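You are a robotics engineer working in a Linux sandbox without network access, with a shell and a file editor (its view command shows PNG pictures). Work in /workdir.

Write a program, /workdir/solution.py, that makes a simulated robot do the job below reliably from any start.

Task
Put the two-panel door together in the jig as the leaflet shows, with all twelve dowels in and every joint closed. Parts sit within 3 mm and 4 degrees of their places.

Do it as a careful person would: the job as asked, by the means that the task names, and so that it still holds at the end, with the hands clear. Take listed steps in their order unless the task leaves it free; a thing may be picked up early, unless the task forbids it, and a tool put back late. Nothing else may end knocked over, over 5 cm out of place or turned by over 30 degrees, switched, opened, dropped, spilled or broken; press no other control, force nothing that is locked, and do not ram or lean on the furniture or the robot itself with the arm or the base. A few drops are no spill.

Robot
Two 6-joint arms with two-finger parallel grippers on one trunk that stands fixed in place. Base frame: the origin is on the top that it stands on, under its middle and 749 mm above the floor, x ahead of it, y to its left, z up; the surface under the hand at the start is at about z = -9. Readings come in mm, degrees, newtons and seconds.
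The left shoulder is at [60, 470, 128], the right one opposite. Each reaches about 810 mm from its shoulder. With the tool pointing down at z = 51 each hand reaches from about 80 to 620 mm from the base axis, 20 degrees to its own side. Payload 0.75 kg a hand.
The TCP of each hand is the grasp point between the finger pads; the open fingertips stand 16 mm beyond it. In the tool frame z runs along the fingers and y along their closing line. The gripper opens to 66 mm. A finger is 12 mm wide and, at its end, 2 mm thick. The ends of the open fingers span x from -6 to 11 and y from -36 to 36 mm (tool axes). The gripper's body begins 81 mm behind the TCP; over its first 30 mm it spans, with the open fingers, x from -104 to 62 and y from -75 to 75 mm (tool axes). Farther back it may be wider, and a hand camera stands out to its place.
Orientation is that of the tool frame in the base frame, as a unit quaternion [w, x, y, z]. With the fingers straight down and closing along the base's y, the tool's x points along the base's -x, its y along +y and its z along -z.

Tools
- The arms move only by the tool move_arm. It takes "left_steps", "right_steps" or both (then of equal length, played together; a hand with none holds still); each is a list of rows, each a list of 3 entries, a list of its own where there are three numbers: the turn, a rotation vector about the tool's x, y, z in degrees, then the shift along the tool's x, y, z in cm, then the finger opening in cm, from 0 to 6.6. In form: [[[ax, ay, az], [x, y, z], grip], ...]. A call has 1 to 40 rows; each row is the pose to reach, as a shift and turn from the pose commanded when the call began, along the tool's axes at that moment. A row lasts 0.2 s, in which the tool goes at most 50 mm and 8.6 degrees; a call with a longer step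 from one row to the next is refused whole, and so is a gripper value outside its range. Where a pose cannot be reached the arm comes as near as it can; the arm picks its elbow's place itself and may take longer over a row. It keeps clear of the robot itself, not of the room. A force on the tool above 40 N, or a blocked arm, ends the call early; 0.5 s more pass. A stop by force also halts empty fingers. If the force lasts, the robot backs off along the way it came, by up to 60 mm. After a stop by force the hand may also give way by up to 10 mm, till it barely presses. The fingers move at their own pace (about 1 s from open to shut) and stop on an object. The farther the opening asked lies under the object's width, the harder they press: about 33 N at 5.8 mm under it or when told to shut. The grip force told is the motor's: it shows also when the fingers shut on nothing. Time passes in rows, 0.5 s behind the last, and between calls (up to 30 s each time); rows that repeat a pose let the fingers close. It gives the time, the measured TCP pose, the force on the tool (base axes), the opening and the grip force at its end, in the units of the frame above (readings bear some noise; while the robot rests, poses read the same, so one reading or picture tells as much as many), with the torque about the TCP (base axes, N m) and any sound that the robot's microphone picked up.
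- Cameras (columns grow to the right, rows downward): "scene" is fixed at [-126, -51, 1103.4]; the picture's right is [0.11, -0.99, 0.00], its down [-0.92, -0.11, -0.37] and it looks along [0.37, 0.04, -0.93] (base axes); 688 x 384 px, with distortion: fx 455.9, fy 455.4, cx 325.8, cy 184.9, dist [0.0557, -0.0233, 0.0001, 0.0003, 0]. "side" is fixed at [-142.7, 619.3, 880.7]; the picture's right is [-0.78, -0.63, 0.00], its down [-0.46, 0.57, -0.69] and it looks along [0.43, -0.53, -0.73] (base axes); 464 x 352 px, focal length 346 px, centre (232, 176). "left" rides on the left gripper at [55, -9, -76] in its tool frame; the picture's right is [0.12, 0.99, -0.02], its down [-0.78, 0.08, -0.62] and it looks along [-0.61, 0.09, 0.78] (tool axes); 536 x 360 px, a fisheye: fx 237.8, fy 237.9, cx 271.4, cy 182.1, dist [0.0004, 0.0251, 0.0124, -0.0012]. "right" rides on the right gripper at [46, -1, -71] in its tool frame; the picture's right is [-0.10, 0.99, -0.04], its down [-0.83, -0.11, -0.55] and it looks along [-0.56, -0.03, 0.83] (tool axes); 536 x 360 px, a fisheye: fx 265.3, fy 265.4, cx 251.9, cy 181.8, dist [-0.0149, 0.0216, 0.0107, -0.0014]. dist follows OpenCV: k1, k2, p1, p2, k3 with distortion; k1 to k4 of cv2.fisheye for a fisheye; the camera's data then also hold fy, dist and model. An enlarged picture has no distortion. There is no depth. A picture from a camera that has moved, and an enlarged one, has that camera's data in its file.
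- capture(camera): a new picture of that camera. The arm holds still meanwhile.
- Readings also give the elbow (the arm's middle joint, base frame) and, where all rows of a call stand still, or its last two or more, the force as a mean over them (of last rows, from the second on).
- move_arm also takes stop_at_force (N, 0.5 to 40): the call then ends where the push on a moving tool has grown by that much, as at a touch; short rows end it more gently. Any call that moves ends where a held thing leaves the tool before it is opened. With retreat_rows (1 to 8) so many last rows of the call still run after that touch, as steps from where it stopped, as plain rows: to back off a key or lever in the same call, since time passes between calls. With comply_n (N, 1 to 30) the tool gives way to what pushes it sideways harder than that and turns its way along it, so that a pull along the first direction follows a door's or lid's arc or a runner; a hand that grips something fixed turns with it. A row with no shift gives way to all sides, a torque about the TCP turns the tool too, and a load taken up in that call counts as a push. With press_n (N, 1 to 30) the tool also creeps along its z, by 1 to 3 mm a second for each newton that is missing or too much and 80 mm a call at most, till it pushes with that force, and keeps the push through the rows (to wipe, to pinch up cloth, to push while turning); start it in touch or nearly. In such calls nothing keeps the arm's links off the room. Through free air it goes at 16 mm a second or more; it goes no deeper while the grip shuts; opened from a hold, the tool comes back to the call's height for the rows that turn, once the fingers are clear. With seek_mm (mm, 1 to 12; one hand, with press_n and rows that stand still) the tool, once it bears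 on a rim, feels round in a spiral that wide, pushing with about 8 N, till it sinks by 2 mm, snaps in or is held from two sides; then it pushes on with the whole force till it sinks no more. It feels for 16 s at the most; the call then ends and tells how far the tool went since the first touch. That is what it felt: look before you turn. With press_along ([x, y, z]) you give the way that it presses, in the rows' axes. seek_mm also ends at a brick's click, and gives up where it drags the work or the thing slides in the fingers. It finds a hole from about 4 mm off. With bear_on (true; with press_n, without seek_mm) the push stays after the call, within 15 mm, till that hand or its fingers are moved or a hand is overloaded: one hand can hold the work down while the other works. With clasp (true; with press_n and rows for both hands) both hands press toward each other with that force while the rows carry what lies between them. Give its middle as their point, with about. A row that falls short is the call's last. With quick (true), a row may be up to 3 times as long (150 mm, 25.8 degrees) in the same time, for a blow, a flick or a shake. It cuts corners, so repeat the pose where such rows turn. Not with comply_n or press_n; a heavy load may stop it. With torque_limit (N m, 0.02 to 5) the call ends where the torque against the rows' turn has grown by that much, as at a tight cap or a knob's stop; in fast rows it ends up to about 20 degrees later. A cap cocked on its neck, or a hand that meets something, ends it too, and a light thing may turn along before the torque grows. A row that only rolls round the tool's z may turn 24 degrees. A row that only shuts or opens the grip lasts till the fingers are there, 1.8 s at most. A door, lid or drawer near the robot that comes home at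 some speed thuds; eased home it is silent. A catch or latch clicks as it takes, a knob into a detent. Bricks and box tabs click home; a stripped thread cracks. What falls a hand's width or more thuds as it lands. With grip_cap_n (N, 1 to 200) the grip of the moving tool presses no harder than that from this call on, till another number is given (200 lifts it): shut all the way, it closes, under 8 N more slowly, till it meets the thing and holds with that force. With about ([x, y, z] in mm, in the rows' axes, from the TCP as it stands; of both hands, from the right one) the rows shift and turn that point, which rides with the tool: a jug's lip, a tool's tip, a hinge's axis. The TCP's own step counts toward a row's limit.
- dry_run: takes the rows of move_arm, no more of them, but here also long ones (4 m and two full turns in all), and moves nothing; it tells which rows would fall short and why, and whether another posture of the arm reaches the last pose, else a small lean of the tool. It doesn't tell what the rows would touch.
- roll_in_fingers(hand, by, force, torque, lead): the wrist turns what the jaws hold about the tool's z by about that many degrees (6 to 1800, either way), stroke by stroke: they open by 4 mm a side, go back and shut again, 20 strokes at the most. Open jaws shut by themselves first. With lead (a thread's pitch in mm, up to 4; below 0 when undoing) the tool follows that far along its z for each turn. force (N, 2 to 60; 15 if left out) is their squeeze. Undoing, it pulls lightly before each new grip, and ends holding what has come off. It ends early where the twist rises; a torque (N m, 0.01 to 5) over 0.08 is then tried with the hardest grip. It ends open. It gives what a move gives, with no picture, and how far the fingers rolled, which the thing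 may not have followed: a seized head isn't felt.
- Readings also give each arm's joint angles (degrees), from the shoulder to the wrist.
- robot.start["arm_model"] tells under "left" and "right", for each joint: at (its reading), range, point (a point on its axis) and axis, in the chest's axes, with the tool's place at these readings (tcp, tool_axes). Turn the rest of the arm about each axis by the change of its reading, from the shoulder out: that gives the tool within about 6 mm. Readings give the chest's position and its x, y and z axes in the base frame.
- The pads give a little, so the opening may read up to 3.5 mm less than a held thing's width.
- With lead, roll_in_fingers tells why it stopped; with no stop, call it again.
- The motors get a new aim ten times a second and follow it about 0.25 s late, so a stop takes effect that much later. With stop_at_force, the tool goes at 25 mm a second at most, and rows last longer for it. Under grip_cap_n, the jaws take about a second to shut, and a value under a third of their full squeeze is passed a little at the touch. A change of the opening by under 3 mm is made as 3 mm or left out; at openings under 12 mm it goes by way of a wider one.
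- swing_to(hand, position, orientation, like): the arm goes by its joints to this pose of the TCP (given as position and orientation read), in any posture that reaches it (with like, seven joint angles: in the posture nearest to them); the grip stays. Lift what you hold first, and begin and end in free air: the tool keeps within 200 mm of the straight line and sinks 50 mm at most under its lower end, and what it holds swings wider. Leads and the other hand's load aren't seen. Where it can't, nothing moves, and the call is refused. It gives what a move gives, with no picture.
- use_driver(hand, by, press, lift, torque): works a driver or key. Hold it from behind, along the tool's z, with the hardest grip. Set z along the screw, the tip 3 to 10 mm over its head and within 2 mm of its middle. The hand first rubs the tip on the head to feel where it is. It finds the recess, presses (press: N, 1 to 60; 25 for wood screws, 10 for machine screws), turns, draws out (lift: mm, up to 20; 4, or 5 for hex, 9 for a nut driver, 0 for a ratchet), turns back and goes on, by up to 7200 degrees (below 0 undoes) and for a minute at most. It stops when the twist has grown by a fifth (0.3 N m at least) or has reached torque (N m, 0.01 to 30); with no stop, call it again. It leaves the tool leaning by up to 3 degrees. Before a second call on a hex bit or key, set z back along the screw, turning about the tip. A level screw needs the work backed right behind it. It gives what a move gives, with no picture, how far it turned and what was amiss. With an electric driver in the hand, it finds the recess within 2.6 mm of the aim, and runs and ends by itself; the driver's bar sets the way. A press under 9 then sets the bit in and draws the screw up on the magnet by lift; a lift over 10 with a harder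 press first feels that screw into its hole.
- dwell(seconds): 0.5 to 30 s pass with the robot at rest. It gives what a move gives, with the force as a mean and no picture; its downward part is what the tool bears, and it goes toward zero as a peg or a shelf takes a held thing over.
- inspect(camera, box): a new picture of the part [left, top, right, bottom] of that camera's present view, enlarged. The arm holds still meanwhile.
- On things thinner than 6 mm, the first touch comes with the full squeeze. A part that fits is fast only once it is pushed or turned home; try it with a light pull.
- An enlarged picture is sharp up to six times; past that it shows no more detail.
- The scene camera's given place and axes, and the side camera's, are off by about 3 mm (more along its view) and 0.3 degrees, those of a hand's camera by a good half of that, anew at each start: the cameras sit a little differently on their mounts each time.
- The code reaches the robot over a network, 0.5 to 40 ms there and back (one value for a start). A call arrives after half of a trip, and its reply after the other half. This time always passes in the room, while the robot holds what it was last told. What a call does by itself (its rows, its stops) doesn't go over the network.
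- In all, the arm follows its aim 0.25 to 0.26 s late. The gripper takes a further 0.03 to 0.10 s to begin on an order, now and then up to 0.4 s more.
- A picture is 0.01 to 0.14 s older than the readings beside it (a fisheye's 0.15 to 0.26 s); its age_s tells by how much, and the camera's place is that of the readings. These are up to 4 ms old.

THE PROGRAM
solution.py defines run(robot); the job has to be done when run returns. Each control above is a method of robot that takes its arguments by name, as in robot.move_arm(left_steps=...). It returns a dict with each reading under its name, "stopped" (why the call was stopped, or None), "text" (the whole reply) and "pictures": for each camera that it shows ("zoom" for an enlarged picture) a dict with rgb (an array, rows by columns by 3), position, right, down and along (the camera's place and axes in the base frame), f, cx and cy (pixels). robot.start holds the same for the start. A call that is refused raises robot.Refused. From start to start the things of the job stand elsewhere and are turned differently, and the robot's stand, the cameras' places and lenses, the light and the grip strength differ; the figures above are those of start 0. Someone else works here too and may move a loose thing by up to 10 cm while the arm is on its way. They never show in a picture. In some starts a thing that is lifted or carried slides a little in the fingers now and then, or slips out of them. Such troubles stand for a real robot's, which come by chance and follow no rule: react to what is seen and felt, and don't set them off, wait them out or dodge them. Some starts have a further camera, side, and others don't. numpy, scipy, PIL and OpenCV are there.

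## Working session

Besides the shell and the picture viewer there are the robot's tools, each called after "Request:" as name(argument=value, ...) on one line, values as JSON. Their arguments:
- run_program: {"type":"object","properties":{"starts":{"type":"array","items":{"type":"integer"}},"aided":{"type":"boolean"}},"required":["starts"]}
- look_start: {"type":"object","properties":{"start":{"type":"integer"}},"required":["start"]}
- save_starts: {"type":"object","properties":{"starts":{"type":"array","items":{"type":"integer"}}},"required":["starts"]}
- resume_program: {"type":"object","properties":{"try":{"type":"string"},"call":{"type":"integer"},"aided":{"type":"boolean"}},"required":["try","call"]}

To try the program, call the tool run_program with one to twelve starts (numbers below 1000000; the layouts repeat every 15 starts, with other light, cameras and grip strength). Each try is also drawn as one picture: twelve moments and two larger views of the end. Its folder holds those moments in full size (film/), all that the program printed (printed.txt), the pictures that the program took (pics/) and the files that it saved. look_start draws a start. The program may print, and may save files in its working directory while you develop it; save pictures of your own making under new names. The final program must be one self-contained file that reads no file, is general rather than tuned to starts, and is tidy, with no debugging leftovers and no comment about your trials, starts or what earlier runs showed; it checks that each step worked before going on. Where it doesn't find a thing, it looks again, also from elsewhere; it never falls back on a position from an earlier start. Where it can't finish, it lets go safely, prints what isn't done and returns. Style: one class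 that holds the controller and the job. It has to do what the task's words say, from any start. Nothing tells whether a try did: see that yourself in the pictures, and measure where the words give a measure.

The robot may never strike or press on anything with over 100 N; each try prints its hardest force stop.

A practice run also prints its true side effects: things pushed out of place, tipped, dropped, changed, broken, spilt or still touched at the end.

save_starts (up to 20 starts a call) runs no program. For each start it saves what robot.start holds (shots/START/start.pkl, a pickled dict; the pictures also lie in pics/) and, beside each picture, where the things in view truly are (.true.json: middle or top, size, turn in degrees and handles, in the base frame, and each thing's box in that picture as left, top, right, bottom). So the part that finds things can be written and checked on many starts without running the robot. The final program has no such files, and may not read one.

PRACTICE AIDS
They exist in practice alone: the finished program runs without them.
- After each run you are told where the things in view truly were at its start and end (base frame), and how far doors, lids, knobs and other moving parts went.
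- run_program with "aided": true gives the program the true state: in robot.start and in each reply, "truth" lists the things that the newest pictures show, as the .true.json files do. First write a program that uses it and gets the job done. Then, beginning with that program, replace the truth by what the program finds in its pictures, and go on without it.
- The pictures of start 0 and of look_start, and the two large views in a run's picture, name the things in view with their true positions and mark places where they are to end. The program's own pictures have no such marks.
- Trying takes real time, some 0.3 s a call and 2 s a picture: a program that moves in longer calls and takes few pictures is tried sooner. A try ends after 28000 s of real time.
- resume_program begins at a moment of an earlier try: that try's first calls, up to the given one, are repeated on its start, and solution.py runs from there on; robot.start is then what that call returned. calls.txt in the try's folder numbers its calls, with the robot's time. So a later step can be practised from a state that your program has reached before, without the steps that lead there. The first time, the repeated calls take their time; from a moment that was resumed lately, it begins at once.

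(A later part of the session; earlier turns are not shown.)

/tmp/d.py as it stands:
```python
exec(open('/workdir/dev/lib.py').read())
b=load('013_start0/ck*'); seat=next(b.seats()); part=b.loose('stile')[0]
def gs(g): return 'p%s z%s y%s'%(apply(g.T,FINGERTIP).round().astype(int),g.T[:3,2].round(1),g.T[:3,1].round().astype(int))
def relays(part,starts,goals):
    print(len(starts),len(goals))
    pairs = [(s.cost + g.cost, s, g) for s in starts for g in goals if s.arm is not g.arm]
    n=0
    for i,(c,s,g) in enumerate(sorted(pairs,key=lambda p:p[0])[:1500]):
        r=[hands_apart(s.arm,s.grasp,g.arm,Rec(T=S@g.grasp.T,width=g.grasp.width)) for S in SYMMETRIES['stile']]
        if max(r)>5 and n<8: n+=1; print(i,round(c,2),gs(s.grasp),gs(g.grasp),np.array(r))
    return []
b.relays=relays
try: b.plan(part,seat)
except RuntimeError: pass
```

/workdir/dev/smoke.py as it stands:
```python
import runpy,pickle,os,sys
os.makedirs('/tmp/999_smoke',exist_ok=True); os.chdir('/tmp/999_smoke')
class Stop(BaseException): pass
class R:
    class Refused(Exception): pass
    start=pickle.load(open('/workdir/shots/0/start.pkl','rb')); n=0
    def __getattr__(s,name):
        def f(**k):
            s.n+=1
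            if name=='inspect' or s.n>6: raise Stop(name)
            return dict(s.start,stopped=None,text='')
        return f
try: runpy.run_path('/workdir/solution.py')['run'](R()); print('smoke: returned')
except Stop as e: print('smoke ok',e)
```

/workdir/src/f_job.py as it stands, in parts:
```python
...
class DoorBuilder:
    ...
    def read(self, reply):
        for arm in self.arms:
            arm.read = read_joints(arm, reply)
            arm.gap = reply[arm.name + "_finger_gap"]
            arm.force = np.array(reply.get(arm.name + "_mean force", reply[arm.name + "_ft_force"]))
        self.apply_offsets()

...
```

```bash
cd /workdir && ls && cat dev/tail_job.py && cat dev/final.sh && cat dev/build.sh && wc -l src/*.py
```

```text
__pycache__
cases
dev
final_A.py
mont.py
pics
runs
shots
solution.py
src
src_ctx10
src_run034
src_run042
src_run053
src_runA
start0
tools_show.py
RESUME=None; SEED=0; UNTIL=99; FIX=AFTER=lambda b:0; READY=lambda b:b.get_ready(); SKIP=(); PATIENCE=99; DROPS=lambda rng:{}
def one(x): return ' '.join(str(x).replace('[','[ ').replace(']',' ]').split()).replace('[ ','[').replace(' ]',']').replace('-0. ','0 ').replace('. ',' ')
LOG=open('log.txt','w')
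def log(*a,**k): print(*a,**k,file=LOG,flush=True)
RAW=open('raw.pkl','wb')
def boxdraw(im,view,frame,half):
    c=project(view,apply(frame,block(-half,half).corners))[0]
    for i,j in itertools.combinations(range(8),2):
        if bin(i^j).count('1')==1: cv2.line(im,tuple(c[i].astype(int)),tuple(c[j].astype(int)),(0,0,255),1)
    return im
class Dev(DoorBuilder):
    def play(s,arm,aims,**o):
        a0,r0=arm.aim,arm.read; out=DoorBuilder.play(s,arm,aims,**o)
        pickle.dump(dict(n=s.robot.n,arm=arm.name,by=[sys._getframe(i).f_code.co_name for i in (1,2)],a0=a0,r0=r0,aims=np.array(aims),r=arm.read,off=arm.offsets,f=arm.force,held=arm.held and (arm.held.kind,arm.held.T),gap=arm.gap,stop=out,wear=arm.wear),RAW); RAW.flush(); return out
    def follow(s,arm,path,step):
        if arm.held and s.drops.get(s.now) and sys._getframe(1).f_code.co_name=='go':
            s.drops[s.now]-=1; rows=paced(arm,path,step); k=int(s.drng.integers(1,len(rows)+1))
            s.play(arm,s.aims(arm,rows[:k])); log('\nDROP #%d'%s.robot.n,arm.held.kind,one(s.where(arm.held)[:3,3].round()))
            for g in (arm.gap+14,0): s.read(s.robot.move_arm(**{arm.name+'_steps':[[[0,0,0],[0,0,0],g/10]]*4}))
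            s.check_grips(); s.drops[s.now]+=0; raise RuntimeError('drop failed')
        DoorBuilder.follow(s,arm,path,step)
    def state(s): return {k:v for k,v in s.__dict__.items() if k not in('robot','shapes','troubles')}
    def save(s):
        pickle.dump(s.state(),open('ck_%d.pkl'%s.robot.n,'wb')); log('ck%d'%s.robot.n,end=' ')
    def advance(s,seat): DoorBuilder.advance(s,seat); s.save()
    def regroup(s,seat): s.save(); DoorBuilder.regroup(s,seat); s.save()
    def anchor(s,arm,aim):
        r0=arm.read; DoorBuilder.anchor(s,arm,aim); log('A%s%s'%(one(offset_between(links(arm,r0).tool,links(arm,arm.read).tool)[:3].round()),'!'*bool(arm.wear)),end=' ')
        pickle.dump(dict(n=s.robot.n,arm=arm.name,by=['anchor',''],r=arm.read,f=arm.force,gap=arm.gap,held=None),RAW)
    def palest(s,views,part,*a):
        out=DoorBuilder.palest(s,views,part,*a)
        pickle.dump((s.state(),[changed(v,image=np.float16(v.image),nearness=None,pale=None,things=[]) for v in views],part,out),open('pale_%d.pkl'%s.robot.n,'wb'))
        cv2.imwrite('%04d_pale.jpg'%s.robot.n,np.hstack([cv2.resize(boxdraw(draw(v,traces=[]),v,out[1],HALVES[part.kind]*s.scale+2),(536,536)) for v in views]))
        log('\n#%d'%s.robot.n,'pale',len(views),views[0].arm and views[0].arm.name,'%.2f'%out[0],one(eul(out[1]).round()),end=' '); return out
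    def restock(s,views,part):
        if part.kind in('stile','rail','twin'): log('grooves',one(np.array(s.grooves(views,part))),end=' ')
        DoorBuilder.restock(s,views,part); log('\nFOUND',part.kind,one(eul(s.where(part)).round()),part.seat and part.seat.number,end=' ')
    def note(s,tag,*a):
        if tag=='setback': log('\nSETBACK #%d'%s.robot.n,sys.exc_info()[1],[f.name for f in traceback.extract_tb(sys.exc_info()[2])][2:])
        n=s.robot.n
        if tag=='move':
            if s.now!=a[0].number: log('\n== %d %s t=%.0f'%(a[0].number,a[0].kind,s.robot.t),end=' ')
            s.now=a[0].number; assert s.setbacks<=PATIENCE
        if tag=='stir': log('%.0f/%.0f%s'%(a[2],a[0].force[2],one(a[1].round(1))),end=' ')
        elif tag=='feet':
            if sys._getframe(2).f_code.co_name!='restock': log('feet',one(a[0].round(1)),end=' ')
        elif tag=='stock':
            vs=a[0]+a[1]; log('scale %.3f'%s.scale,s.overhead['name'],'views',one(np.array([agreement([v]) for v in vs])),'parts',one(np.array([agreement(vs,p) for p in s.parts])))
            cv2.imwrite('stock%d.jpg'%n,np.hstack([cv2.resize(draw(s.staged(v)),(536,536)) for v in vs]))
        elif tag=='scoop': a[0] and log('\n#%d scoop'%n,a[0].arm.name,'%.1f'%a[0].cost,one(a[0].tools[0][:3,3].round()),a[0].flat,len(a[0].pins),end=' ')
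        elif tag=='snap':
            p=s.around(a[0].tool.T[:3,3],[150,150,0]); cv2.imwrite('%04d_snap.jpg'%n,np.hstack([cv2.resize(draw(v,traces=[]),(536,536)) for v in (s.overview(p),s.look_ahead(a[0]))]))
        elif tag=='drag': log('\n#%d drag'%n,one(a[0].round()),one(a[1].round()),end=' ')
        elif tag=='mate': log('m%d'%(a[0]*100),end=' ')
        elif tag=='roll':
            log('\n#%d roll'%n,*['%s%d'%(p.kind[0],agreement([v],p,8)*100) for v,p in zip(*a)],end=' ')
            cv2.imwrite('%04d_roll.jpg'%n,np.hstack([cv2.resize(draw(v),(536,536)) for v in a[0]]))
        elif tag=='lean': log('lean%d'%a[1].number,*[int(t[0]*100) for t in a[2]],one(tw(twist_between(np.eye(4),a[1].sway.T))[3:].round(1)),end=' ')
        elif tag=='standing': log('stands',one(a[0].round(1)),end=' ')
        elif tag=='settled':
            views,part,start,trials=a; f=sys._getframe(2)
            while f.f_code.co_name.startswith('settle'): f=f.f_back
            tag=f.f_code.co_name
            cv2.imwrite('%04d_%s.jpg'%(n,tag),np.hstack([cv2.resize(draw(v),(536,536)) for v in views]))
            log('\n#%d'%n,tag,'%.2f'%agreement(views,part),one(np.array([t[0] for t in trials])),'d',one(tw(twist_between(start,part.T)).round(1)),end=' ')
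def run(robot):
    t0=time.time()
    if RESUME:
        b=Dev.__new__(Dev); b.setbacks=0; b.__dict__.update(pickle.load(open('/workdir/runs/%s/ck_%d.pkl'%RESUME,'rb'))); b.robot=Proxy(robot,RESUME[1]); b.shapes=kit_shapes(b.scale); b.troubles=(RuntimeError,ValueError,cv2.error,robot.Refused); b.overhead.setdefault('name','scene'); b.upright=b.jig.T@shift(z=8*b.scale); b.left.lens['name']='left'; b.right.lens['name']='right'
        for p in b.parts: p.__dict__.update({**dict(doubts=0,missing=False,strayed=False,home=p.T),**vars(p)})
        for i,t in enumerate(b.steps): t.number=i; t.moves=0
    else: b=Dev(Proxy(robot))
    b.now=-1; b.drng=np.random.default_rng(int(b.left.lens['f']*1000)+(SEED or int(os.path.basename(os.getcwd())[:3]))); b.drops=DROPS(b.drng)
    try:
        if not RESUME:
            READY(b); b.save()
        FIX(b)
        for t in b.steps: t.done=bool(t.done and t.part) or t.number>=UNTIL or t.number in SKIP
        b.assemble()
        AFTER(b)
        b.stand_clear()
    except Exception:
        print(traceback.format_exc()[-100:]); log(traceback.format_exc()); b.save()
        for c in ('scene','left','right'): cv2.imwrite('fail_%s.jpg'%c,b.robot.capture(camera=c)['pictures'][c]['rgb'][...,::-1])
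    pickle.dump(b.robot.tr,open('truth.pkl','wb'))
    print('done %d real %.0f cpu %.0f'%(sum(bool(s.done and s.part) for s in b.steps),time.time()-t0,time.process_time()))
#!/bin/bash
# builds the final solution.py (no harness, no notes) and lints it
cd /workdir; cat src/[a-y]*.py | grep -v 'self\.note(' > solution.py; python3 -m py_compile solution.py; python3 dev/lint.py; wc -l solution.py; md5sum solution.py
#!/bin/bash
cd /workdir; cat src/[a-y]*.py dev/tail_common.py dev/tail_$1.py > solution.py; shift; for l in "$@"; do echo "$l" >> solution.py; done; python3 -m py_compile solution.py
python3 dev/smoke.py
   122 src/a_geom.py
   165 src/b_shapes.py
   258 src/c_vision.py
   162 src/d_survey.py
   242 src/e_arm.py
    70 src/e_grasps.py
   508 src/f_job.py
   158 src/g_plan.py
   538 src/h_work.py
   412 src/i_build.py
  2635 total
```

```bash
cd /workdir && diff -u src_runA/ src/ | head -400
```

```text
diff -u src_runA/b_shapes.py src/b_shapes.py
--- src_runA/b_shapes.py	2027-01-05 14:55:44.083213246 +0000
+++ src/b_shapes.py	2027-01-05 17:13:43.164172134 +0000
@@ -6,6 +6,7 @@
 PANEL = np.array([72.5, 2.5, 94])
 DOWEL = np.array([3, 3, 17.5])
 HALVES = dict(stile=STILE, rail=RAIL, twin=RAIL, panel=PANEL, dowel=DOWEL)
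+RAILS = ("rail", "twin")
 WEIGHTS = dict(stile=1.1, rail=0.5, twin=0.5, panel=0.75, dowel=0.0)
 HOLES = (10, 169, 189)
 BORE, GROOVE, GROOVE_DEPTH = 3.1, 2.75, 5.0
diff -u src_runA/e_arm.py src/e_arm.py
--- src_runA/e_arm.py	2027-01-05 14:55:44.083274086 +0000
+++ src/e_arm.py	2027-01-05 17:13:43.159036825 +0000
@@ -46,10 +46,10 @@
     return q if ((q > LIMITS[:, 0] - slack) & (q < LIMITS[:, 1] + slack)).all() else None
 
 
-def strain(q):
-    """Grows as joints come near the ends of their range."""
-    room = np.minimum(q - LIMITS[:, 0], LIMITS[:, 1] - q)
-    return float((np.clip(1 - room / (np.array([10, 10, 25, 25, 20, 15]) * DEG), 0, None) ** 2).sum())
+def strain(arm, q):
+    """Grows as joints come near the ends of their range, and near postures at which the arm has been stopped."""
+    room = np.minimum(q - LIMITS[:, 0], LIMITS[:, 1] - q) / (np.array([10, 10, 25, 25, 20, 15]) * DEG)
+    return float((np.clip(1 - room, 0, None) ** 2).sum()) + sum(reach_of(q, snag) < 70 for snag in arm.snags) / 2
 
 
 def sag(chain):
@@ -91,7 +91,7 @@
     shoulder = np.round(np.array(start["arm_model"][name]["point"][1]) + start["chest position"])
     arm = Rec(name=name, signs=np.array([-side, 1, 1, -side, 1, -side]), shoulder=shoulder,
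               nominal=Rec(base=shift(*shoulder)), lens=lens_of(start, name), heading=np.zeros(6), bias=np.zeros(6),
-              samples=0, wear=0, grip=WIDE_OPEN, held=None, aim=None, tool=None)
+              samples=0, wear=0, snags=[], grip=WIDE_OPEN, held=None, aim=None, tool=None)
     arm.camera = inv(read_pose(start, name)) @ camera_pose(arm.lens)
     forget_errors(arm)
     return arm
diff -u src_runA/f_job.py src/f_job.py
--- src_runA/f_job.py	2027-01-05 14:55:44.083227986 +0000
+++ src/f_job.py	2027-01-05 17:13:43.150619045 +0000
@@ -75,7 +75,8 @@
                      (plain_shape((900, 200, 900)), wall), (plain_shape((900, 200, 900)), shift(300, 900, 0)),
                      (plain_shape((200, 900, 900)), shift(890, 0, 0))] + extras
         self.room += [(plain_shape((150, 102, 14)), shift(12, arm.shoulder[1], 6)) for arm in self.arms]
-        self.waists = [(plain_shape((72, 72, 80)), shift(*arm.shoulder[:2], 70)) for arm in self.arms]
+        self.waists = [(plain_shape(half), shift(*arm.shoulder[:2], 70))
+                       for arm in self.arms for half in ((72, 72, 80), (88, 40, 62), (40, 88, 62))]
 
     def obstacles(self, arm, skip=(), extra=(), alone=False, wary=False):
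         """The boxes that an arm must keep off.
@@ -180,6 +181,7 @@
         rows = paced(arm, path, step)
         stopped = self.play(arm, self.aims(arm, rows + rows[-1:]))
         if stopped:
+            arm.snags += [arm.q, path[-1]]
             raise RuntimeError(f"the {arm.name} arm was stopped: {stopped}")
 
     @staticmethod
@@ -305,7 +307,7 @@
                 axes = np.c_[np.cross(level, -way), level, -way] @ rz(roll) @ ry(13 * DEG)
                 q = joints_for(arm, pose(axes, middle + way * distance - axes @ arm.camera[:3, 3]))
                 if q is not None:
-                    effort = cost + 0.4 * rank + strain(q) + reach_of(arm.q, q) / 1500
+                    effort = cost + 0.4 * rank + strain(arm, q) + reach_of(arm.q, q) / 1500
                     options.append((effort + self.rng.uniform(0, 0.1), q))
         partner = arm_bodies(self.other(arm), self.other(arm).q, self.other(arm).gap)
         boxes = self.obstacles(arm, extra=extra, wary=True)
diff -u src_runA/g_plan.py src/g_plan.py
--- src_runA/g_plan.py	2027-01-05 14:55:44.083317156 +0000
+++ src/g_plan.py	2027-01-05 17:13:43.163637864 +0000
@@ -20,7 +20,8 @@
             ends = [joints_for(arm, shift(z=height) @ tool, 4 * DEG * (least < 1)) for height in (0, rise)]
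             if ends[0] is not None and ends[1] is not None and reach_of(*ends) < 100 + 3 * rise:
                 blur = self.rng.uniform(0, min(self.setbacks, 3) / 2)
-                options.append((3 * max(strain(q) for q in ends) + 0.02 * (ends[0][3:] ** 2).sum() + blur, index, ends))
+                cost = 3 * max(strain(arm, q) for q in ends) + 0.02 * (ends[0][3:] ** 2).sum()
+                options.append((cost + blur, index, ends))
         best = (np.inf, 0)
         for cost, index, (low, high) in sorted(options, key=lambda option: option[0]):
             room = np.inf
@@ -59,8 +60,8 @@
                 wrists = sum(0.02 * (q[3:] ** 2).sum() for q in angles[::2])
                 pivoting = sum((np.cross(grasp.T[:3, 3] + 10 * grasp.T[:3, 2], frame[2, :3]) @ grasp.T[:3, 1]
                                 * WEIGHTS[part.kind] / 60) ** 2 for _, grasp in holds)
-                cost = sum(strain(q) for q in angles) / 2 + wrists + pivoting + frame[2, 3] / 1000
-                options.append((cost, frame, angles))
+                strains = sum(strain(self.arms[index // 2], q) for index, q in enumerate(angles))
+                options.append((strains / 2 + wrists + pivoting + frame[2, 3] / 1000, frame, angles))
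         boxes = self.obstacles(holds[0][0], skip=[part], alone=True, wary=True)
         for cost, frame, angles in sorted(options, key=lambda option: option[0])[:30]:
             if all(clearance(arm, near, opened(grasp.width), boxes, self.load_points(part, inv(grasp.T))) > 22
@@ -149,7 +150,8 @@
         steps += [("dowel", x, rail + RAIL[2] + pin - RAIL_HOLE, RAIL_HOLE, None) for x in holes]
         steps += [("stile", 0, 2 * rail - STILE[2], 2 * pin - RAIL_HOLE, rx(np.pi))]
         seats = [Rec(kind=kind, T=pose(rotation, np.array([x, 0, z]) * self.scale), depth=depth * self.scale,
-                     number=number, sway=node(np.eye(4)), part=None, height=np.inf, moves=0, pressed=False, done=False)
+                     number=number, sway=node(np.eye(4)), part=None, height=np.inf, moves=0, rightings=0,
+                     pressed=False, done=False)
                  for number, (kind, x, z, depth, rotation) in enumerate(steps)]
         for seat in seats[12:18]:
             seat.sway = min(seats[7:10], key=lambda under: abs(under.T - seat.T)[0, 3]).sway
diff -u src_runA/h_work.py src/h_work.py
--- src_runA/h_work.py	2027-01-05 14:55:44.083349566 +0000
+++ src/h_work.py	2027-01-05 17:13:43.163238244 +0000
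@@ -144,16 +144,18 @@
         return found
 
     def settle_in_hand(self, views, part, others=()):
-        """Fits a held part, which may have slid between the pads or pivoted about them."""
+        """Fits a held part, which may have slid between the pads or pivoted about them, by a little or by much."""
         to_part = carried(inv(part.T) @ shift(*PAD))
         step, angle = (0.5, 1.5 * DEG) if part.kind == "dowel" else (1.0, 0.4 * DEG)
-        twists = twist_grid(spread([9 * step, 0, 9 * step], [0, 12, 0]), step, angle)
+        twists = twist_grid(spread([9 * step, 0, 9 * step], [0, 12, 0]), step, angle) @ to_part.T
+        doubt = to_part * spread([2, 0.4, 2], [1, 3, 1])
+        if not (self.setbacks or part.strayed) and self.settle(views, part, doubt, twists, others):
+            return
         slips = [pose(ry(swing * DEG), PAD) @ shift(*-PAD) for swing in range(-88, 89, 22)]
         slips += list(poses_of(twist_grid(spread([1, 0, 1], 0), 1, 1)[1:] * 17 * step))
-        guesses = [slip @ part.T for slip in slips if self.setbacks or part.strayed]
-        if guesses and part.kind != "dowel":
+        if part.kind != "dowel":
             views = views + [self.bird_view(self.corners([part], 50))]
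-        if not self.settle(views, part, to_part * spread([2, 0.4, 2], [1, 3, 1]), twists @ to_part.T, others, guesses):
+        if not self.settle(views, part, doubt, twists, others, [slip @ part.T for slip in slips]):
             raise RuntimeError(f"the {part.kind} has shifted in the fingers")
 
     def own_view(self, arm, part):
@@ -246,7 +248,7 @@
     def install(self, part, seat):
         """Counts a loose part as standing in a seat. A rail takes the dowels in its top along."""
         part.seat, seat.part = seat, part
-        if seat.kind in ("rail", "twin") and self.is_covered(seat):
+        if seat.kind in RAILS and self.is_covered(seat):
             seat.sway.T = inv(self.door.T) @ part.T @ inv(seat.T)
         part.T = inv(self.door.T @ seat.sway.T) @ part.T
 
@@ -425,8 +427,9 @@
         return min(options, key=lambda option: option.cost)
 
     def crowns(self, seat):
-        """The spots on a placed part's top on which to press, in the part's frame."""
-        places = (0.75, -0.75) if seat.kind == "stile" else (0,)
+        """The spots on which to press a placed part, in its frame. A rail that leans is pressed on its higher side."""
+        slant = np.clip(40 * self.where(seat.part)[2, 0], -0.7, 0.7) * (seat.kind in RAILS)
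+        places = (0.75, -0.75) if seat.kind == "stile" else (slant,)
         return np.array([(x, 0, seat.T[2, 2]) for x in places]) * HALVES[seat.kind] * self.scale
 
     def tamp(self, seat, most, enough):
@@ -457,23 +460,27 @@
             self.glide(press.arm, shift(z=25) @ press.arm.tool.T)
 
     def standing(self, seat):
-        """Looks at a placed part from two sides. Gives how high its top stands over its place, and how far aside."""
-        part = seat.part
+        """Looks at a placed part from two sides. Gives how far its top is off: along the door, through it and up."""
+        part, is_rod = seat.part, seat.kind == "dowel"
         arm = min(self.arms, key=lambda arm: np.linalg.norm(arm.tool.T[:3, 3] - self.where(part)[:3, 3]))
         views = self.joint_views(seat, arm, seat.depth + 6)
         to_part = carried(inv(seat.T) @ shift(*seat.T[:3, 3] - 12 * EZ))
         guesses = [shift(z=height) @ seat.T for height in np.arange(0, min(seat.depth, 20), 4)]
-        if part.kind == "dowel":
+        if is_rod:
             twists, doubt = twist_grid(spread([0, 0, 2], [12, 12, 0]), 0.5, 1.5 * DEG), spread([0.5, 0.5, 2], [3, 3, 0])
         else:
             twists, doubt = twist_grid(spread([1.4, 2.8, 2.1], [0, 2.4, 0]), 0.7, 0.2 * DEG), spread([1, 1, 2], 1)
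-        self.vouch(part, self.settle(views, part, doubt, twists @ to_part.T, self.play_round(seat), guesses))
-        placed = part.T if part.kind == "dowel" else seat.sway.T @ part.T
-        in_door, in_jig = (apply(frame, self.crowns(seat)) - apply(seat.T, self.crowns(seat))
-                           for frame in (placed, inv(self.upright) @ self.where(part)))
+            seat.sway.T, part.T = np.eye(4), seat.sway.T @ part.T
+        fits, crowns = self.settle(views, part, doubt, twists @ to_part.T, self.play_round(seat), guesses), self.crowns(seat)
+        in_door, in_jig = (apply(frame, crowns) - apply(seat.T, crowns)
+                           for frame in (part.T, inv(self.upright) @ self.where(part)))
+        if not is_rod:
+            seat.sway.T, part.T = part.T @ inv(seat.T), seat.T
+        self.vouch(part, fits)
         self.note("standing", np.c_[in_jig[:, :2], in_door[:, 2]])
-        self.check_mates(views, seat)
-        return in_door[:, 2].max(), np.abs(in_jig[:, :2]).max()
+        if seat.kind in ("dowel", "panel"):
+            self.check_mates(views, seat)
+        return *np.abs(in_jig[:, :2]).max(axis=0), in_door[:, 2].max()
 
     def straighten(self, seat):
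         """Takes a part that stands askew and brings it upright. What is joined to it may come along."""
@@ -483,22 +490,25 @@
         self.glide(hold.arm, goal @ inv(part.T), 3)
         self.nudge(hold.arm, goal @ inv(part.T), 0.8)
         self.let_go(hold.arm, seat)
+        seat.pressed, seat.rightings = False, seat.rightings + 1
         self.review()
 
     def press_home(self, seat):
-        """Looks how far a placed part is in and, if need be, presses it on."""
+        """Looks how far a placed part is in and, if need be, presses it on or brings it upright."""
         before, is_last = seat.height, seat is self.steps[-1]
-        seat.height, aside = self.standing(seat)
+        along, through, seat.height = self.standing(seat)
+        askew = max(along, through) / 2.3 if is_last else max(along / 2, through / 4.5) * (seat.kind in RAILS)
+        askew /= 1 + seat.rightings / (10 if is_last else 3)
         if seat.kind == "dowel" and seat.depth - seat.height < (10 if before - seat.height > 1.5 else 5.5):
             hold = self.hold_for(seat.part, shift(z=5) @ self.door.T @ seat.T)
             self.take(hold.arm, seat.part, hold.grasp)
             self.push_in(seat.part, seat)
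-        elif aside > (4.5 if seat.kind in ("rail", "twin") else 2.3 if is_last and seat.pressed else np.inf):
+        elif askew > (1 if seat.pressed else np.inf if is_last else 3):
             self.straighten(seat)
         elif seat.height > (3 if self.is_covered(seat) else 1.7 if seat.kind == "dowel" else 0.8):
             self.tamp(seat, 34, 0.8)
-        elif is_last and not seat.pressed:
-            self.tamp(seat, 19, -3)
+        elif (is_last or askew > 1) and not seat.pressed:
+            self.tamp(seat, 19 if is_last else 30, -3)
         else:
             seat.done = True
 
@@ -507,9 +517,11 @@
 
     def advance(self, seat):
         """Makes the next move toward filling a seat. A part that has strayed is used first, as it may be in the way."""
+        held = [arm.held for arm in self.arms if arm.held]
+        if held and (seat.part or held[0].kind != seat.kind):
+            return self.put_back(held[0])
         if seat.part:
             return self.press_home(seat)
-        held = [arm.held for arm in self.arms if arm.held]
         stiles = sorted(self.loose("stile"), key=self.off_jig)
         spares = stiles if seat.kind == "stile" else self.loose(seat.kind)
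         for part in held or sorted(spares, key=lambda part: not part.strayed):
diff -u src_runA/i_build.py src/i_build.py
--- src_runA/i_build.py	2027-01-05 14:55:44.083370616 +0000
+++ src/i_build.py	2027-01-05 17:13:43.164840084 +0000
@@ -88,7 +88,7 @@
         for place in places:
             x, y, height = (last - place)[:3, 3]
             if np.hypot(x, y) < max(half.max() / 3, 8) and -5 < height < 2 * half.max() + 30:
-                yield place, -np.inf
+                yield from [(place, -np.inf), (last, -np.inf)]
         for view in itertools.islice(self.lookouts(last[:3, 3], 120 + half.max()), 12):
             likeness, frame = self.palest([view], part, strewn(view, half, self.table, self.rng), tried)
             if likeness > LIKELY / (1 + 10 * part.doubts):
@@ -317,6 +317,7 @@
         goal = part.home @ twin @ inv(part.T)
         self.travel(arm, self.joints(arm, shift(z=STANDOFF) @ goal))
         self.approach(arm, shift(z=28) @ goal, 5)
+        self.stir(arm, goal, np.linspace(27, 7, 36), 1.0)
         self.drive(arm, goal, 3)
         self.let_go(arm)
 
```

```bash
cd /workdir && python3 - <<'E'
import re
p='dev/tail_job.py'; s=open(p).read()
s=s.replace("t.number=i; t.moves=0\n","t.number=i; t.moves=0; t.rightings=0\n        for a in b.arms: a.__dict__.setdefault('snags',[])\n")
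open(p,'w').write(s)
E
dev/final.sh; cat dev/lib.py; awk 'length>120{print FILENAME": "FNR}' src/*.py
```

```text
unused in obstacles {'group'}
never read set() undefined set()
attrs never read set()
long [] classes 1
blank runs [] over120 1
2619 solution.py
0838134c8af713de721630757680c157  solution.py
import glob,pickle,time,sys,os
_src=''.join(open(_f).read() for _f in sorted(glob.glob('/workdir/src/[a-y]*.py'))+['/workdir/dev/tail_common.py'])
open('/tmp/all_%d.py'%os.getpid(),'w').write(_src); exec(compile(_src,'/tmp/all_%d.py'%os.getpid(),'exec'))
def load(fn):
    b=DoorBuilder.__new__(DoorBuilder); b.__dict__.update(pickle.load(open(glob.glob('/workdir/runs/'+fn)[0],'rb'))); return b
src/h_work.py: 474
```

```bash
cd /workdir && cat src/i_build.py
```

```text
    # ------------------------------------------------------------ finding missing parts

    def bird_view(self, points):
        """An overview whose small errors a fit may take up like those of a hand's picture."""
        return changed(self.overview(points), chain=[node(self.scene.T), node(np.eye(4))])

    def find_lean(self, view, seat):
        """Looks whether a placed part has been knocked askew. If so, its step has to be taken up again."""
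        foot = self.foot_of(seat)
        starts = [other.sway.T for other in [seat] + self.mates(seat) if other.kind != "dowel"]
        trials = [(max(agreement([view], seat.part, 8) + 0.2, 0.65), seat.sway.T, seat.done)]
        for seat.sway.T, spans in [(starts[0], (14, 2))] + [(start, (2,)) for start in starts]:
            for span in spans:
                search([view], seat.sway, twist_grid(spread(0, [span, span, 0]), 1, span / 40 * DEG) @ foot.T, 3)
            fit([view], [(seat.sway, foot * spread([1.5 if seat.kind == "panel" else 0.5, 0.5, 1], 2))], (5, 3, 2))
            trials.append((agreement([view], seat.part, 8), seat.sway.T, False))
        _, seat.sway.T, seat.done = max(trials, key=lambda trial: trial[0])
        self.note("lean", view, seat, trials)

    def roll_call(self):
        """Checks the large parts with the scene camera. Gives those that it doesn't show where they should be."""
        parts = [seat.part for seat in self.steps if seat.part] + self.loose(*HALVES)
        parts = [part for part in parts if part.kind != "dowel" and not part.missing and not part.holder]
        views = [self.bird_view(self.corners([part], 45)) for part in parts]
        for part, view in zip(parts, views):
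            tilt = [(self.door, spread(0.3, [4, 0.05, 0.1]), self.upright)] if part is self.steps[0].part else []
            fit([view], [(view.chain[0], spread(1.2, 0.01))], (3, 2), [self.jig, part])
            if tilt and agreement([view], part, 8) < 0.6:
                search([view], self.door, twist_grid(spread(0, [8, 0, 0]), 1, 0.25 * DEG), 2, [part])
                fit([view], tilt + [(view.chain[0], spread(1.2, 0.01))], (3, 2), [self.jig, part])
            if part.seat and part.seat.number and agreement([view], part, 8) < 0.6:
                self.find_lean(view, part.seat)
        self.note("roll", views, parts)
        return [part for part, view in zip(parts, views) if agreement([view], part, 8) < 0.5]

    def lookouts(self, spot, radius):
        """Pictures of the table, outward from a spot; a hand looks where the scene camera can't."""
        unseen = np.array(list(itertools.product(range(-20, 641, 20), range(-560, 561, 20), [self.table + 32])))
        unseen = unseen[distances(unseen, self.obstacles(self.left, skip=self.missing(), alone=True)).min(axis=0) > 8]
        unseen, above = unseen[np.argsort(np.linalg.norm((unseen - spot)[:, :2], axis=1))], None
        while len(unseen):
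            close = unseen[np.linalg.norm(unseen - unseen[0], axis=1) < radius]
            hidden = above and blocked(self.scene.T[:3, 3], close, above.things + above.screens).mean() > 0.5
            views = self.glances(close, [], self.jig.T[:3, 0], 1) if hidden else []
            if not views:
                self.stand_clear()
                above = self.bird_view(self.around(close.mean(axis=0), [radius, radius, 0]))
            view = views[0] if views else above
            yield view
            unseen = unseen[~seen(view, unseen) & (np.linalg.norm(unseen - unseen[0], axis=1) > 30)]

    def glances(self, points, before, lengthwise, count):
        """Up to so many pictures of points from above, with whichever hands can take them."""
        near, views = self.left if points.mean(axis=0)[1] > 0 else self.right, []
        zone = [(make_shape([block(points.min(axis=0) - 1, points.max(axis=0) + 1)]), np.eye(4))]
        for arm in (near, self.other(near), near):
            if len(views) < count:
                views += self.watch(arm, points, [view for view in before + views if view.arm], lengthwise, 40, zone)
        return views

    def palest(self, views, part, frames, tried=()):
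        """From these poses of a missing part, breeds the one that looks most like it, away from the spots tried."""
        half, table = HALVES[part.kind] * self.scale, self.area(-50, 650, -570, 570)
        leaflet, room = plain_shape(self.leaflet[0].half + 15), boxed(self.room[1:] + self.waists)
        sheet, is_rod = apply(self.leaflet[1], leaflet.solids[0].corners), part.kind == "dowel"
        for view in views:
            view.known = self.staged(view).things + view.screens + [(leaflet, [node(self.leaflet[1])])]
            view.pale = np.log(view.image[..., :2] + 12).mean(axis=2) if is_rod else paleness(view, table, sheet)

        def score(batch):
            marks = np.mean([(rod_contrast if is_rod else box_cover)(view, half, batch) for view in views], axis=0)
            marks *= (distances(batch[:, :3, 3], room).min(axis=0) > 5) & (batch[:, 0, 3] > -30)
            for spot in tried:
                marks *= np.linalg.norm((batch[:, :3, 3] - spot)[:, :2], axis=1) > 15
            lowest = batch[:, 2, 3] - np.abs(batch[:, 2, :3]) @ half - self.table + 1
            return marks - np.maximum(-lowest / 20, lowest / 1000)

        return breed(score, frames, half, self.rng)

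    def leads(self, part):
        """Poses at which a missing part may be: where it was or came from, then where pictures show its like.

        Each comes with the likeness that a close look has to show. After a search in vain, faint leads count too.
        """
        last, half, tried = part.last, HALVES[part.kind] * self.scale, []
        places = [self.door.T @ seat.T for seat in self.steps if seat.kind == part.kind and not seat.part] + [part.home]
        for place in places:
            x, y, height = (last - place)[:3, 3]
            if np.hypot(x, y) < max(half.max() / 3, 8) and -5 < height < 2 * half.max() + 30:
                yield from [(place, -np.inf), (last, -np.inf)]
        for view in itertools.islice(self.lookouts(last[:3, 3], 120 + half.max()), 12):
            likeness, frame = self.palest([view], part, strewn(view, half, self.table, self.rng), tried)
            if likeness > LIKELY / (1 + 10 * part.doubts):
                tried.append(frame[:3, 3])
                yield frame, LIKELY * (0.4 if part.doubts and part.kind != "dowel" else 0.8)

    def seek(self, part):
        """Looks for a missing part, on the table or in a seat. A lead has to bear two rounds of close looks."""
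        half = HALVES[part.kind] * self.scale
        doubt = np.r_[np.full(3, 8 + half.max() / 8), 0.3 + 2 * (half == half.max())]
        nearby = twist_grid(spread(doubt[0] + 8, [4 * (part.kind == "panel"), 0, 0]), 2, 4 * DEG)
        for lead, least in self.leads(part):
            views, part.T = [], lead
            for final in (False, True):
                points, start = self.corners([part], min(100 - final * half.max(), 25)), part.T
                views += [self.bird_view(points)] + self.glances(points, views, start[:3, half.argmax()], 2)
                twists = self.rng.normal(size=(10000, 6)) * self.rng.uniform(size=(10000, 6)) * doubt
                likeness, frame = self.palest(views, part, start @ poses_of(twists))
                part.missing = False
                search([self.staged(view) for view in views], part, nearby, 4, [part])
                guesses, part.T = [part.T, frame, frame @ HALF_TURNS[2]], start
                fits = self.settle(views, part, spread(3, 4), twist_grid(spread(2, 0), 1, 1), (), guesses)
                found = fits and likeness > least
                if found and final:
                    self.restock(views, part)
                    return
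                part.T, part.missing = part.T if found else frame, True
                if not found and likeness < LIKELY / (1 + min(part.doubts, 2)):
                    break
            part.T = part.last
        part.doubts += 1

    def restock(self, views, part):
        """Tells which way round a part that was found lies, and whether it stands in a seat."""
        if part.kind in ("stile", "rail"):
            self.face_groove(views, part)
        if part.kind == "dowel":
            part.T = part.T @ pose(rz(np.arctan2(part.T[2, 1], part.T[2, 0])))
        frame, part.passes, part.doubts, part.strayed = part.T, 0, 0, True
        for seat, twin in itertools.product(self.steps, SYMMETRIES[part.kind]):
            if seat.kind == part.kind and not seat.part and self.is_started(changed(part, T=frame @ twin), seat):
                part.T = frame @ twin
                return self.install(part, seat)

    def missing(self):
        return [part for part in self.parts if part.missing]

    # ------------------------------------------------------------ getting at fallen parts

    def hover(self, arm, gap, tool, part):
        """Brings a hand just over a pose. Gives the shift of the part that its last look shows."""
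        before = part.T
        self.set_grip(arm, gap)
        self.travel(arm, self.joints(arm, shift(z=30) @ tool))
        self.last_look(arm, part)
        self.approach(arm, shift(*(part.T - before)[:2, 3], 8) @ tool, 6)
        return shift(*(part.T - before)[:2, 3])

    def sweep(self, arm, tools, push):
        """Sets the fingertips down at the first pose and takes them through the others while they press down."""
        self.check_near(arm, tools[0])
        path = [arm.q] + [self.joints(arm, shift(z=-1) @ tool) for tool in tools]
        rows = [q for ends in zip(path, path[1:]) for q in np.linspace(*ends, int(reach_of(*ends) / 7) + 2)[1:]]
        forces = np.outer(np.clip(np.arange(len(rows) + 3) / 2 - 1, 0, 1), -push * EZ)
        stopped = self.play(arm, self.aims(arm, rows + rows[-1:] * 3, forces))
        self.note("stir", arm, (arm.tool.T - tools[-1])[:3, 3], push)
        if stopped:
            raise RuntimeError(f"the {arm.name} arm was stopped: {stopped}")

    def scooping(self, part, grasp, dip):
        """How to slide a finger, as a ramp, under an edge of a lying panel and to tip it up about the far edge.

        Where the edge lies on the table, the finger starts steep, so that its tip gets under the chamfer.
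        """
        tool, reach = part.T @ grasp.T, abs(PANEL @ grasp.T[:3, 2]) * self.scale
        inward, pad = tool[:3, 2], apply(tool, PAD)
        near, far = (pad + inward * ((part.T[:3, 3] - pad) @ inward + side * reach) for side in (-1, 1))
        way, dip = unit(inward * [1, 1, 0]), min(dip, near[2] - self.table - 0.8)
        tip, flat = FINGERTIP + EZ - np.sign(tool[2, 1]) * SCOOP_GAP / 2 * EY, bool(dip < 8)

        def tilt(slope):
            return turn(np.cross(EZ, way) * (slope * DEG + np.arcsin(inward[2])))

        rolling = [(72, -8)] + [(slope, 5) for slope in range(72, 35, -4)] + [(36, 14)]
        stages = rolling if flat else [(40, -8), (40, dip + 12)]
        tools = [pose(tilt(slope) @ tool[:3, :3], near + ahead * way - dip * EZ) @ shift(*-tip)
                 for slope, ahead in stages]
        return Rec(grasp=grasp, tools=tools, end=pose(tilt(40 - 14 * flat), far) @ shift(*-far) @ tool, flat=flat,
                   hinge=far - 8 * inward + 2 * EZ, cost=grasp.cost - (dip + grasp.rise + near[2]) / 15)

    def scoop_for(self, part):
        """The best way to scoop up a lying panel, or None. The other hand pins a far edge that lies on the table."""
        grasps = [changed(grasp, T=twin @ grasp.T) for grasp in self.grasps(self.left, "panel") for twin in HALF_TURNS
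                  if np.abs(grasp.T[:3, 2]).max() > 0.99 and grasp.rise < 70]
        boxes, options = self.obstacles(self.left, skip=[part], alone=True), []
        for arm, grasp, dip in itertools.product(self.arms, grasps, (30, 20, 13)):
            move = self.scooping(part, grasp, dip)
            stages = [shift(z=max(self.table + 30 - tool[2, 3], 3)) @ tool for tool in move.tools]
            effort = max(self.cheapest(arm, [stage], SCOOP_GAP, 30, boxes, -2)[0] for stage in stages + [move.end])
            options += [changed(move, arm=arm, cost=move.cost + effort)] * bool(effort < np.inf)
        for move in sorted(options, key=lambda option: option.cost)[:12]:
            zone = [(plain_shape((95, 95, 300)), pose(levelled(part.T)[:3, :3], move.tools[0][:3, 3]))]
            pin = self.tamping_pose([self.other(move.arm)], move.hinge, part, zone)
            move.pins = [pin] * bool(pin.cost < np.inf and move.hinge[2] < self.table + 12)
            if move.pins or not move.flat:
                return move
        return None

    def scoop(self, part, move):
        arm, nudged = move.arm, self.hover(move.arm, SCOOP_GAP, move.tools[0], part)
        for pin in move.pins:
            self.sweep(pin.arm, [self.hover(pin.arm, 0.0, nudged @ pin.tool, part) @ nudged @ pin.tool], 10)
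        self.sweep(arm, nudged @ move.tools, 0)
        if np.linalg.norm((arm.tool.T - nudged @ move.tools[-1])[:3, 3]) > 9:
            raise RuntimeError("the finger does not get under the panel")
        self.note("snap", arm)
        self.glide(arm, nudged @ move.end, 5)
        self.note("snap", arm)
        for pin in move.pins:
            self.glide(pin.arm, shift(*unit(pin.tool[:3, 3] - move.tools[0][:3, 3]) * 20 + 30 * EZ) @ pin.tool)
        self.mislay(part)
        part.T = nudged @ move.end @ inv(move.grasp.T)
        self.park(self.other(arm))
        self.close_on(arm, part, move.grasp)
        part.missing = False
        self.glide(arm, shift(z=STANDOFF) @ arm.tool.T, 8)
        self.settle_in_hand([self.own_view(arm, part)], part)

    def ways_out(self, part):
        """The best short shifts that bring a fallen part toward the open table that both hands reach."""
        boxes = self.obstacles(self.left, skip=[part], alone=True)

        def cramp(way):
            along, across, _ = apply(inv(self.jig.T), part.T[:3, 3] + way)
            crowded = distances(self.load_points(part, part.T) + way, boxes)[1:].min(axis=0) < 10
            return np.hypot(along / 2, abs(across) - 180) + 300 * crowded.mean() + self.rng.uniform(0, 20)

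        return sorted((rz(k * np.pi / 8) @ EX * length for k in range(16) for length in (30, 60)), key=cramp)[:4]

    def straddles(self, part):
        """Tool poses at which wide fingers stand on both sides of a fallen bar, however it is rolled."""
        half = HALVES[part.kind] * self.scale
        along, tools = part.T[:3, half.argmax()], []
        shares = (0, 0.35, -0.35, 0.7, -0.7)
        for share, roll, flip, tilt in itertools.product(shares, (0, 20, -20), (1, -1), (0, 25, -25)):
            across = turn(along * roll * DEG) @ unit(np.cross(along, EZ)) * flip
            axes = np.c_[along * flip, across, np.cross(along * flip, across)]
            tool = pose(axes, part.T[:3, 3] + along * share * half.max())
            corners = apply(inv(tool), self.corners([part]))
            depth = max(corners[np.argmax(side * corners[:, 1] - 0.2 * corners[:, 2]), 2] for side in (1, -1)) + 3
            tools.append(tool @ shift(z=depth) @ pose(ry(tilt * DEG)) @ shift(*-FINGERTIP))
        return tools

    def tow(self, part):
        """Shuts the fingers on a fallen bar as it lies, shifts it and lets go. Tells if a hand could get at it."""
        boxes, tools = self.obstacles(self.left, skip=[part], alone=True), self.straddles(part)
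        for way, arm in itertools.product(self.ways_out(part), self.arms):
            fitting = [tool for tool in tools
                       if self.cheapest(arm, [shift(*way + 8 * EZ) @ tool], STRADDLE_GAP, 50, boxes)[0] < np.inf]
            cost, index = self.cheapest(arm, fitting, STRADDLE_GAP, 60, boxes, -1)
            if cost < np.inf:
                self.note("drag", fitting[index][:3, 3], way)
                tool = self.hover(arm, STRADDLE_GAP, shift(z=30) @ fitting[index], part) @ fitting[index]
                self.mislay(part)
                self.glide(arm, tool, 5)
                self.set_grip(arm, 0.0)
                for offset in (12 * EZ, way + 12 * EZ, way + 4 * EZ):
                    self.glide(arm, shift(*offset) @ tool, 6)
                part.T = part.last = shift(*way) @ part.T
                self.set_grip(arm, STRADDLE_GAP)
                self.glide(arm, shift(z=STANDOFF + 15) @ arm.tool.T)
                return True
        return False

    def drag(self, part):
        """Sets shut fingertips on a fallen part and draws it along."""
        half, boxes = np.diag(HALVES[part.kind] * self.scale), self.obstacles(self.left, skip=[part], alone=True)
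        top = max(np.r_[half, -half], key=lambda face: part.T[2, :3] @ unit(face))
        spots = [apply(part.T, top + 0.85 * end) for end in np.r_[[0 * EZ], half, -half] if not end @ top]
        for way, spot in itertools.product(self.ways_out(part), spots):
            press = self.tamping_pose(self.arms, spot, part)
            if press.cost + self.cheapest(press.arm, [shift(*way) @ press.tool], 0, 25, boxes)[0] < np.inf:
                self.note("drag", spot, way)
                tool = self.hover(press.arm, 0.0, press.tool, part) @ press.tool
                self.mislay(part)
                self.sweep(press.arm, [tool, shift(*way / 2) @ tool, shift(*way) @ tool], 4)
                part.T = part.last = shift(*way) @ part.T
                return self.glide(press.arm, shift(z=STANDOFF) @ press.arm.tool.T)
        raise RuntimeError(f"no hand can get at the {part.kind}")

    def work_free(self, part):
        """Deals with a loose part that no grasp gets to its seat from where it lies."""
        move = part.kind == "panel" and self.scoop_for(part)
        self.note("scoop", move)
        if move:
            self.scoop(part, move)
        elif part.kind == "stile" and (self.holds(part) and self.setbacks < 2 or not part.strayed):
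            self.set_aside(part)
        elif part.kind in ("panel", "dowel") or not self.tow(part):
            self.drag(part)

    # ------------------------------------------------------------ setbacks, and the job as a whole

    def back_off(self, arm):
        """Takes an arm out of a tight spot, back or up as gives more room."""
        boxes, load, start = self.obstacles(arm), self.load_of(arm), arm.tool.T

        def room(way):
            path = [joints_for(arm, shift(*way * share) @ start, 7 * DEG) for share in (0.25, 0.5, 1)]
            return sum(-99 if q is None else clearance(arm, q, arm.gap, boxes, load) for q in path)

        if clearance(arm, arm.q, arm.gap, boxes, load) < 12:
            self.glide(arm, shift(*max([30 * EZ, -STANDOFF * start[:3, 2], 0 * EZ], key=room)) @ start, 5)

    def put_back(self, part):
        """Sets a held part down where it came from."""
        place = Rec(kind=part.kind, T=inv(self.door.T) @ part.home, depth=STANDOFF - HOVER)
        plan = self.plan(part, place)
        while plan and plan.take and part.passes < 6:
            self.hand_over(part, plan.take, plan.frame)
            plan = self.plan(part, place)
        arm = part.holder
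        cost, twin = self.set_down(arm, self.grasp_of(part), place, self.obstacles(arm, alone=True))
        if cost == np.inf:
            raise RuntimeError(f"the {part.kind} cannot be put back")
        goal = part.home @ twin @ inv(part.T)
        self.travel(arm, self.joints(arm, shift(z=STANDOFF) @ goal))
        self.approach(arm, shift(z=28) @ goal, 5)
        self.stir(arm, goal, np.linspace(27, 7, 36), 1.0)
        self.drive(arm, goal, 3)
        self.let_go(arm)

    def free_hands(self, seat):
        """After a setback, opens the hands that hold nothing or a part that is in its seat, and backs them off."""
        for arm in sorted(self.arms, key=lambda arm: bool(arm.held)):
            if not arm.held:
                self.set_grip(arm, arm.grip or opened(arm.gap))
            elif arm.held.seat or (arm.held.kind == seat.kind and self.is_started(arm.held, seat)):
                self.let_go(arm, seat)
            self.back_off(arm)

    def stand_clear(self):
        for part in [arm.held for arm in self.arms if arm.held]:
            self.put_back(part)
        for arm in self.arms:
            self.park(arm)

    def review(self):
        """Looks the work over with the hands out of the way."""
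        self.stand_clear()
        for part in self.roll_call():
            self.mislay(part)

    def regroup(self, seat):
        """After a setback, finds out how things stand."""
        self.free_hands(seat)
        self.roll_call()
        if self.missing() or self.setbacks % 3 == 0:
            self.review()
        for part in sorted(self.missing(), key=lambda part: part.T[2, 3] + 500 * (part.kind == "dowel")):
            self.seek(part)
        if self.missing():
            raise RuntimeError(f"the {self.missing()[0].kind} cannot be found")

    def assemble(self):
        """Fills the seats in the leaflet's order, going back to one whose part has come out, and clears the hands."""
        upset = None
        while upset or not all(seat.done for seat in self.steps):
            seat = upset or next(seat for seat in self.steps if not seat.done)
            seat.moves += 1
            self.note("move", seat)
            if seat.moves > 30 or self.setbacks > 10:
                raise RuntimeError(f"the {seat.kind} does not get home")
            try:
                if upset or self.missing():
                    self.regroup(seat)
                else:
                    self.advance(seat)
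                if all(other.done for other in self.steps):
                    self.review()
                upset, self.setbacks = None, 0 if seat.done else self.setbacks
            except self.troubles as trouble:
                print(f"Setback: {trouble}.")
                self.note("setback")
                upset, self.setbacks = seat, self.setbacks + 1

    def get_ready(self):
        """Takes stock; if that fails, it looks again from other postures and with the side camera, if any."""
        for self.setbacks, camera in enumerate(("scene", "side", "scene")):
            try:
                self.take_stock(camera if camera in self.robot.start["pictures"] else "scene")
                self.setbacks = 0
                return
            except self.troubles as trouble:
                print(f"Setback: {trouble}.")
        raise RuntimeError("the kit cannot be made out")

    def give_up(self):
        """Sets down what the hands hold, takes them clear and tells what is left to do."""
        left = [seat for seat in self.steps if not seat.done]
        for _ in range(3 * bool(left)):
            try:
                self.free_hands(left[0])
                self.stand_clear()
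                break
            except self.troubles as trouble:
                print(f"Setback: {trouble}.")
        print("Not done:", ", ".join(f"{seat.kind} (step {seat.number + 1})" for seat in left) or "the door")

    def build(self):
        try:
            self.get_ready()
            self.assemble()
        except self.troubles as trouble:
            print(f"Giving up: {trouble}.")
            return self.give_up()
        print("The door is together.")


def run(robot):
    DoorBuilder(robot).build()
```

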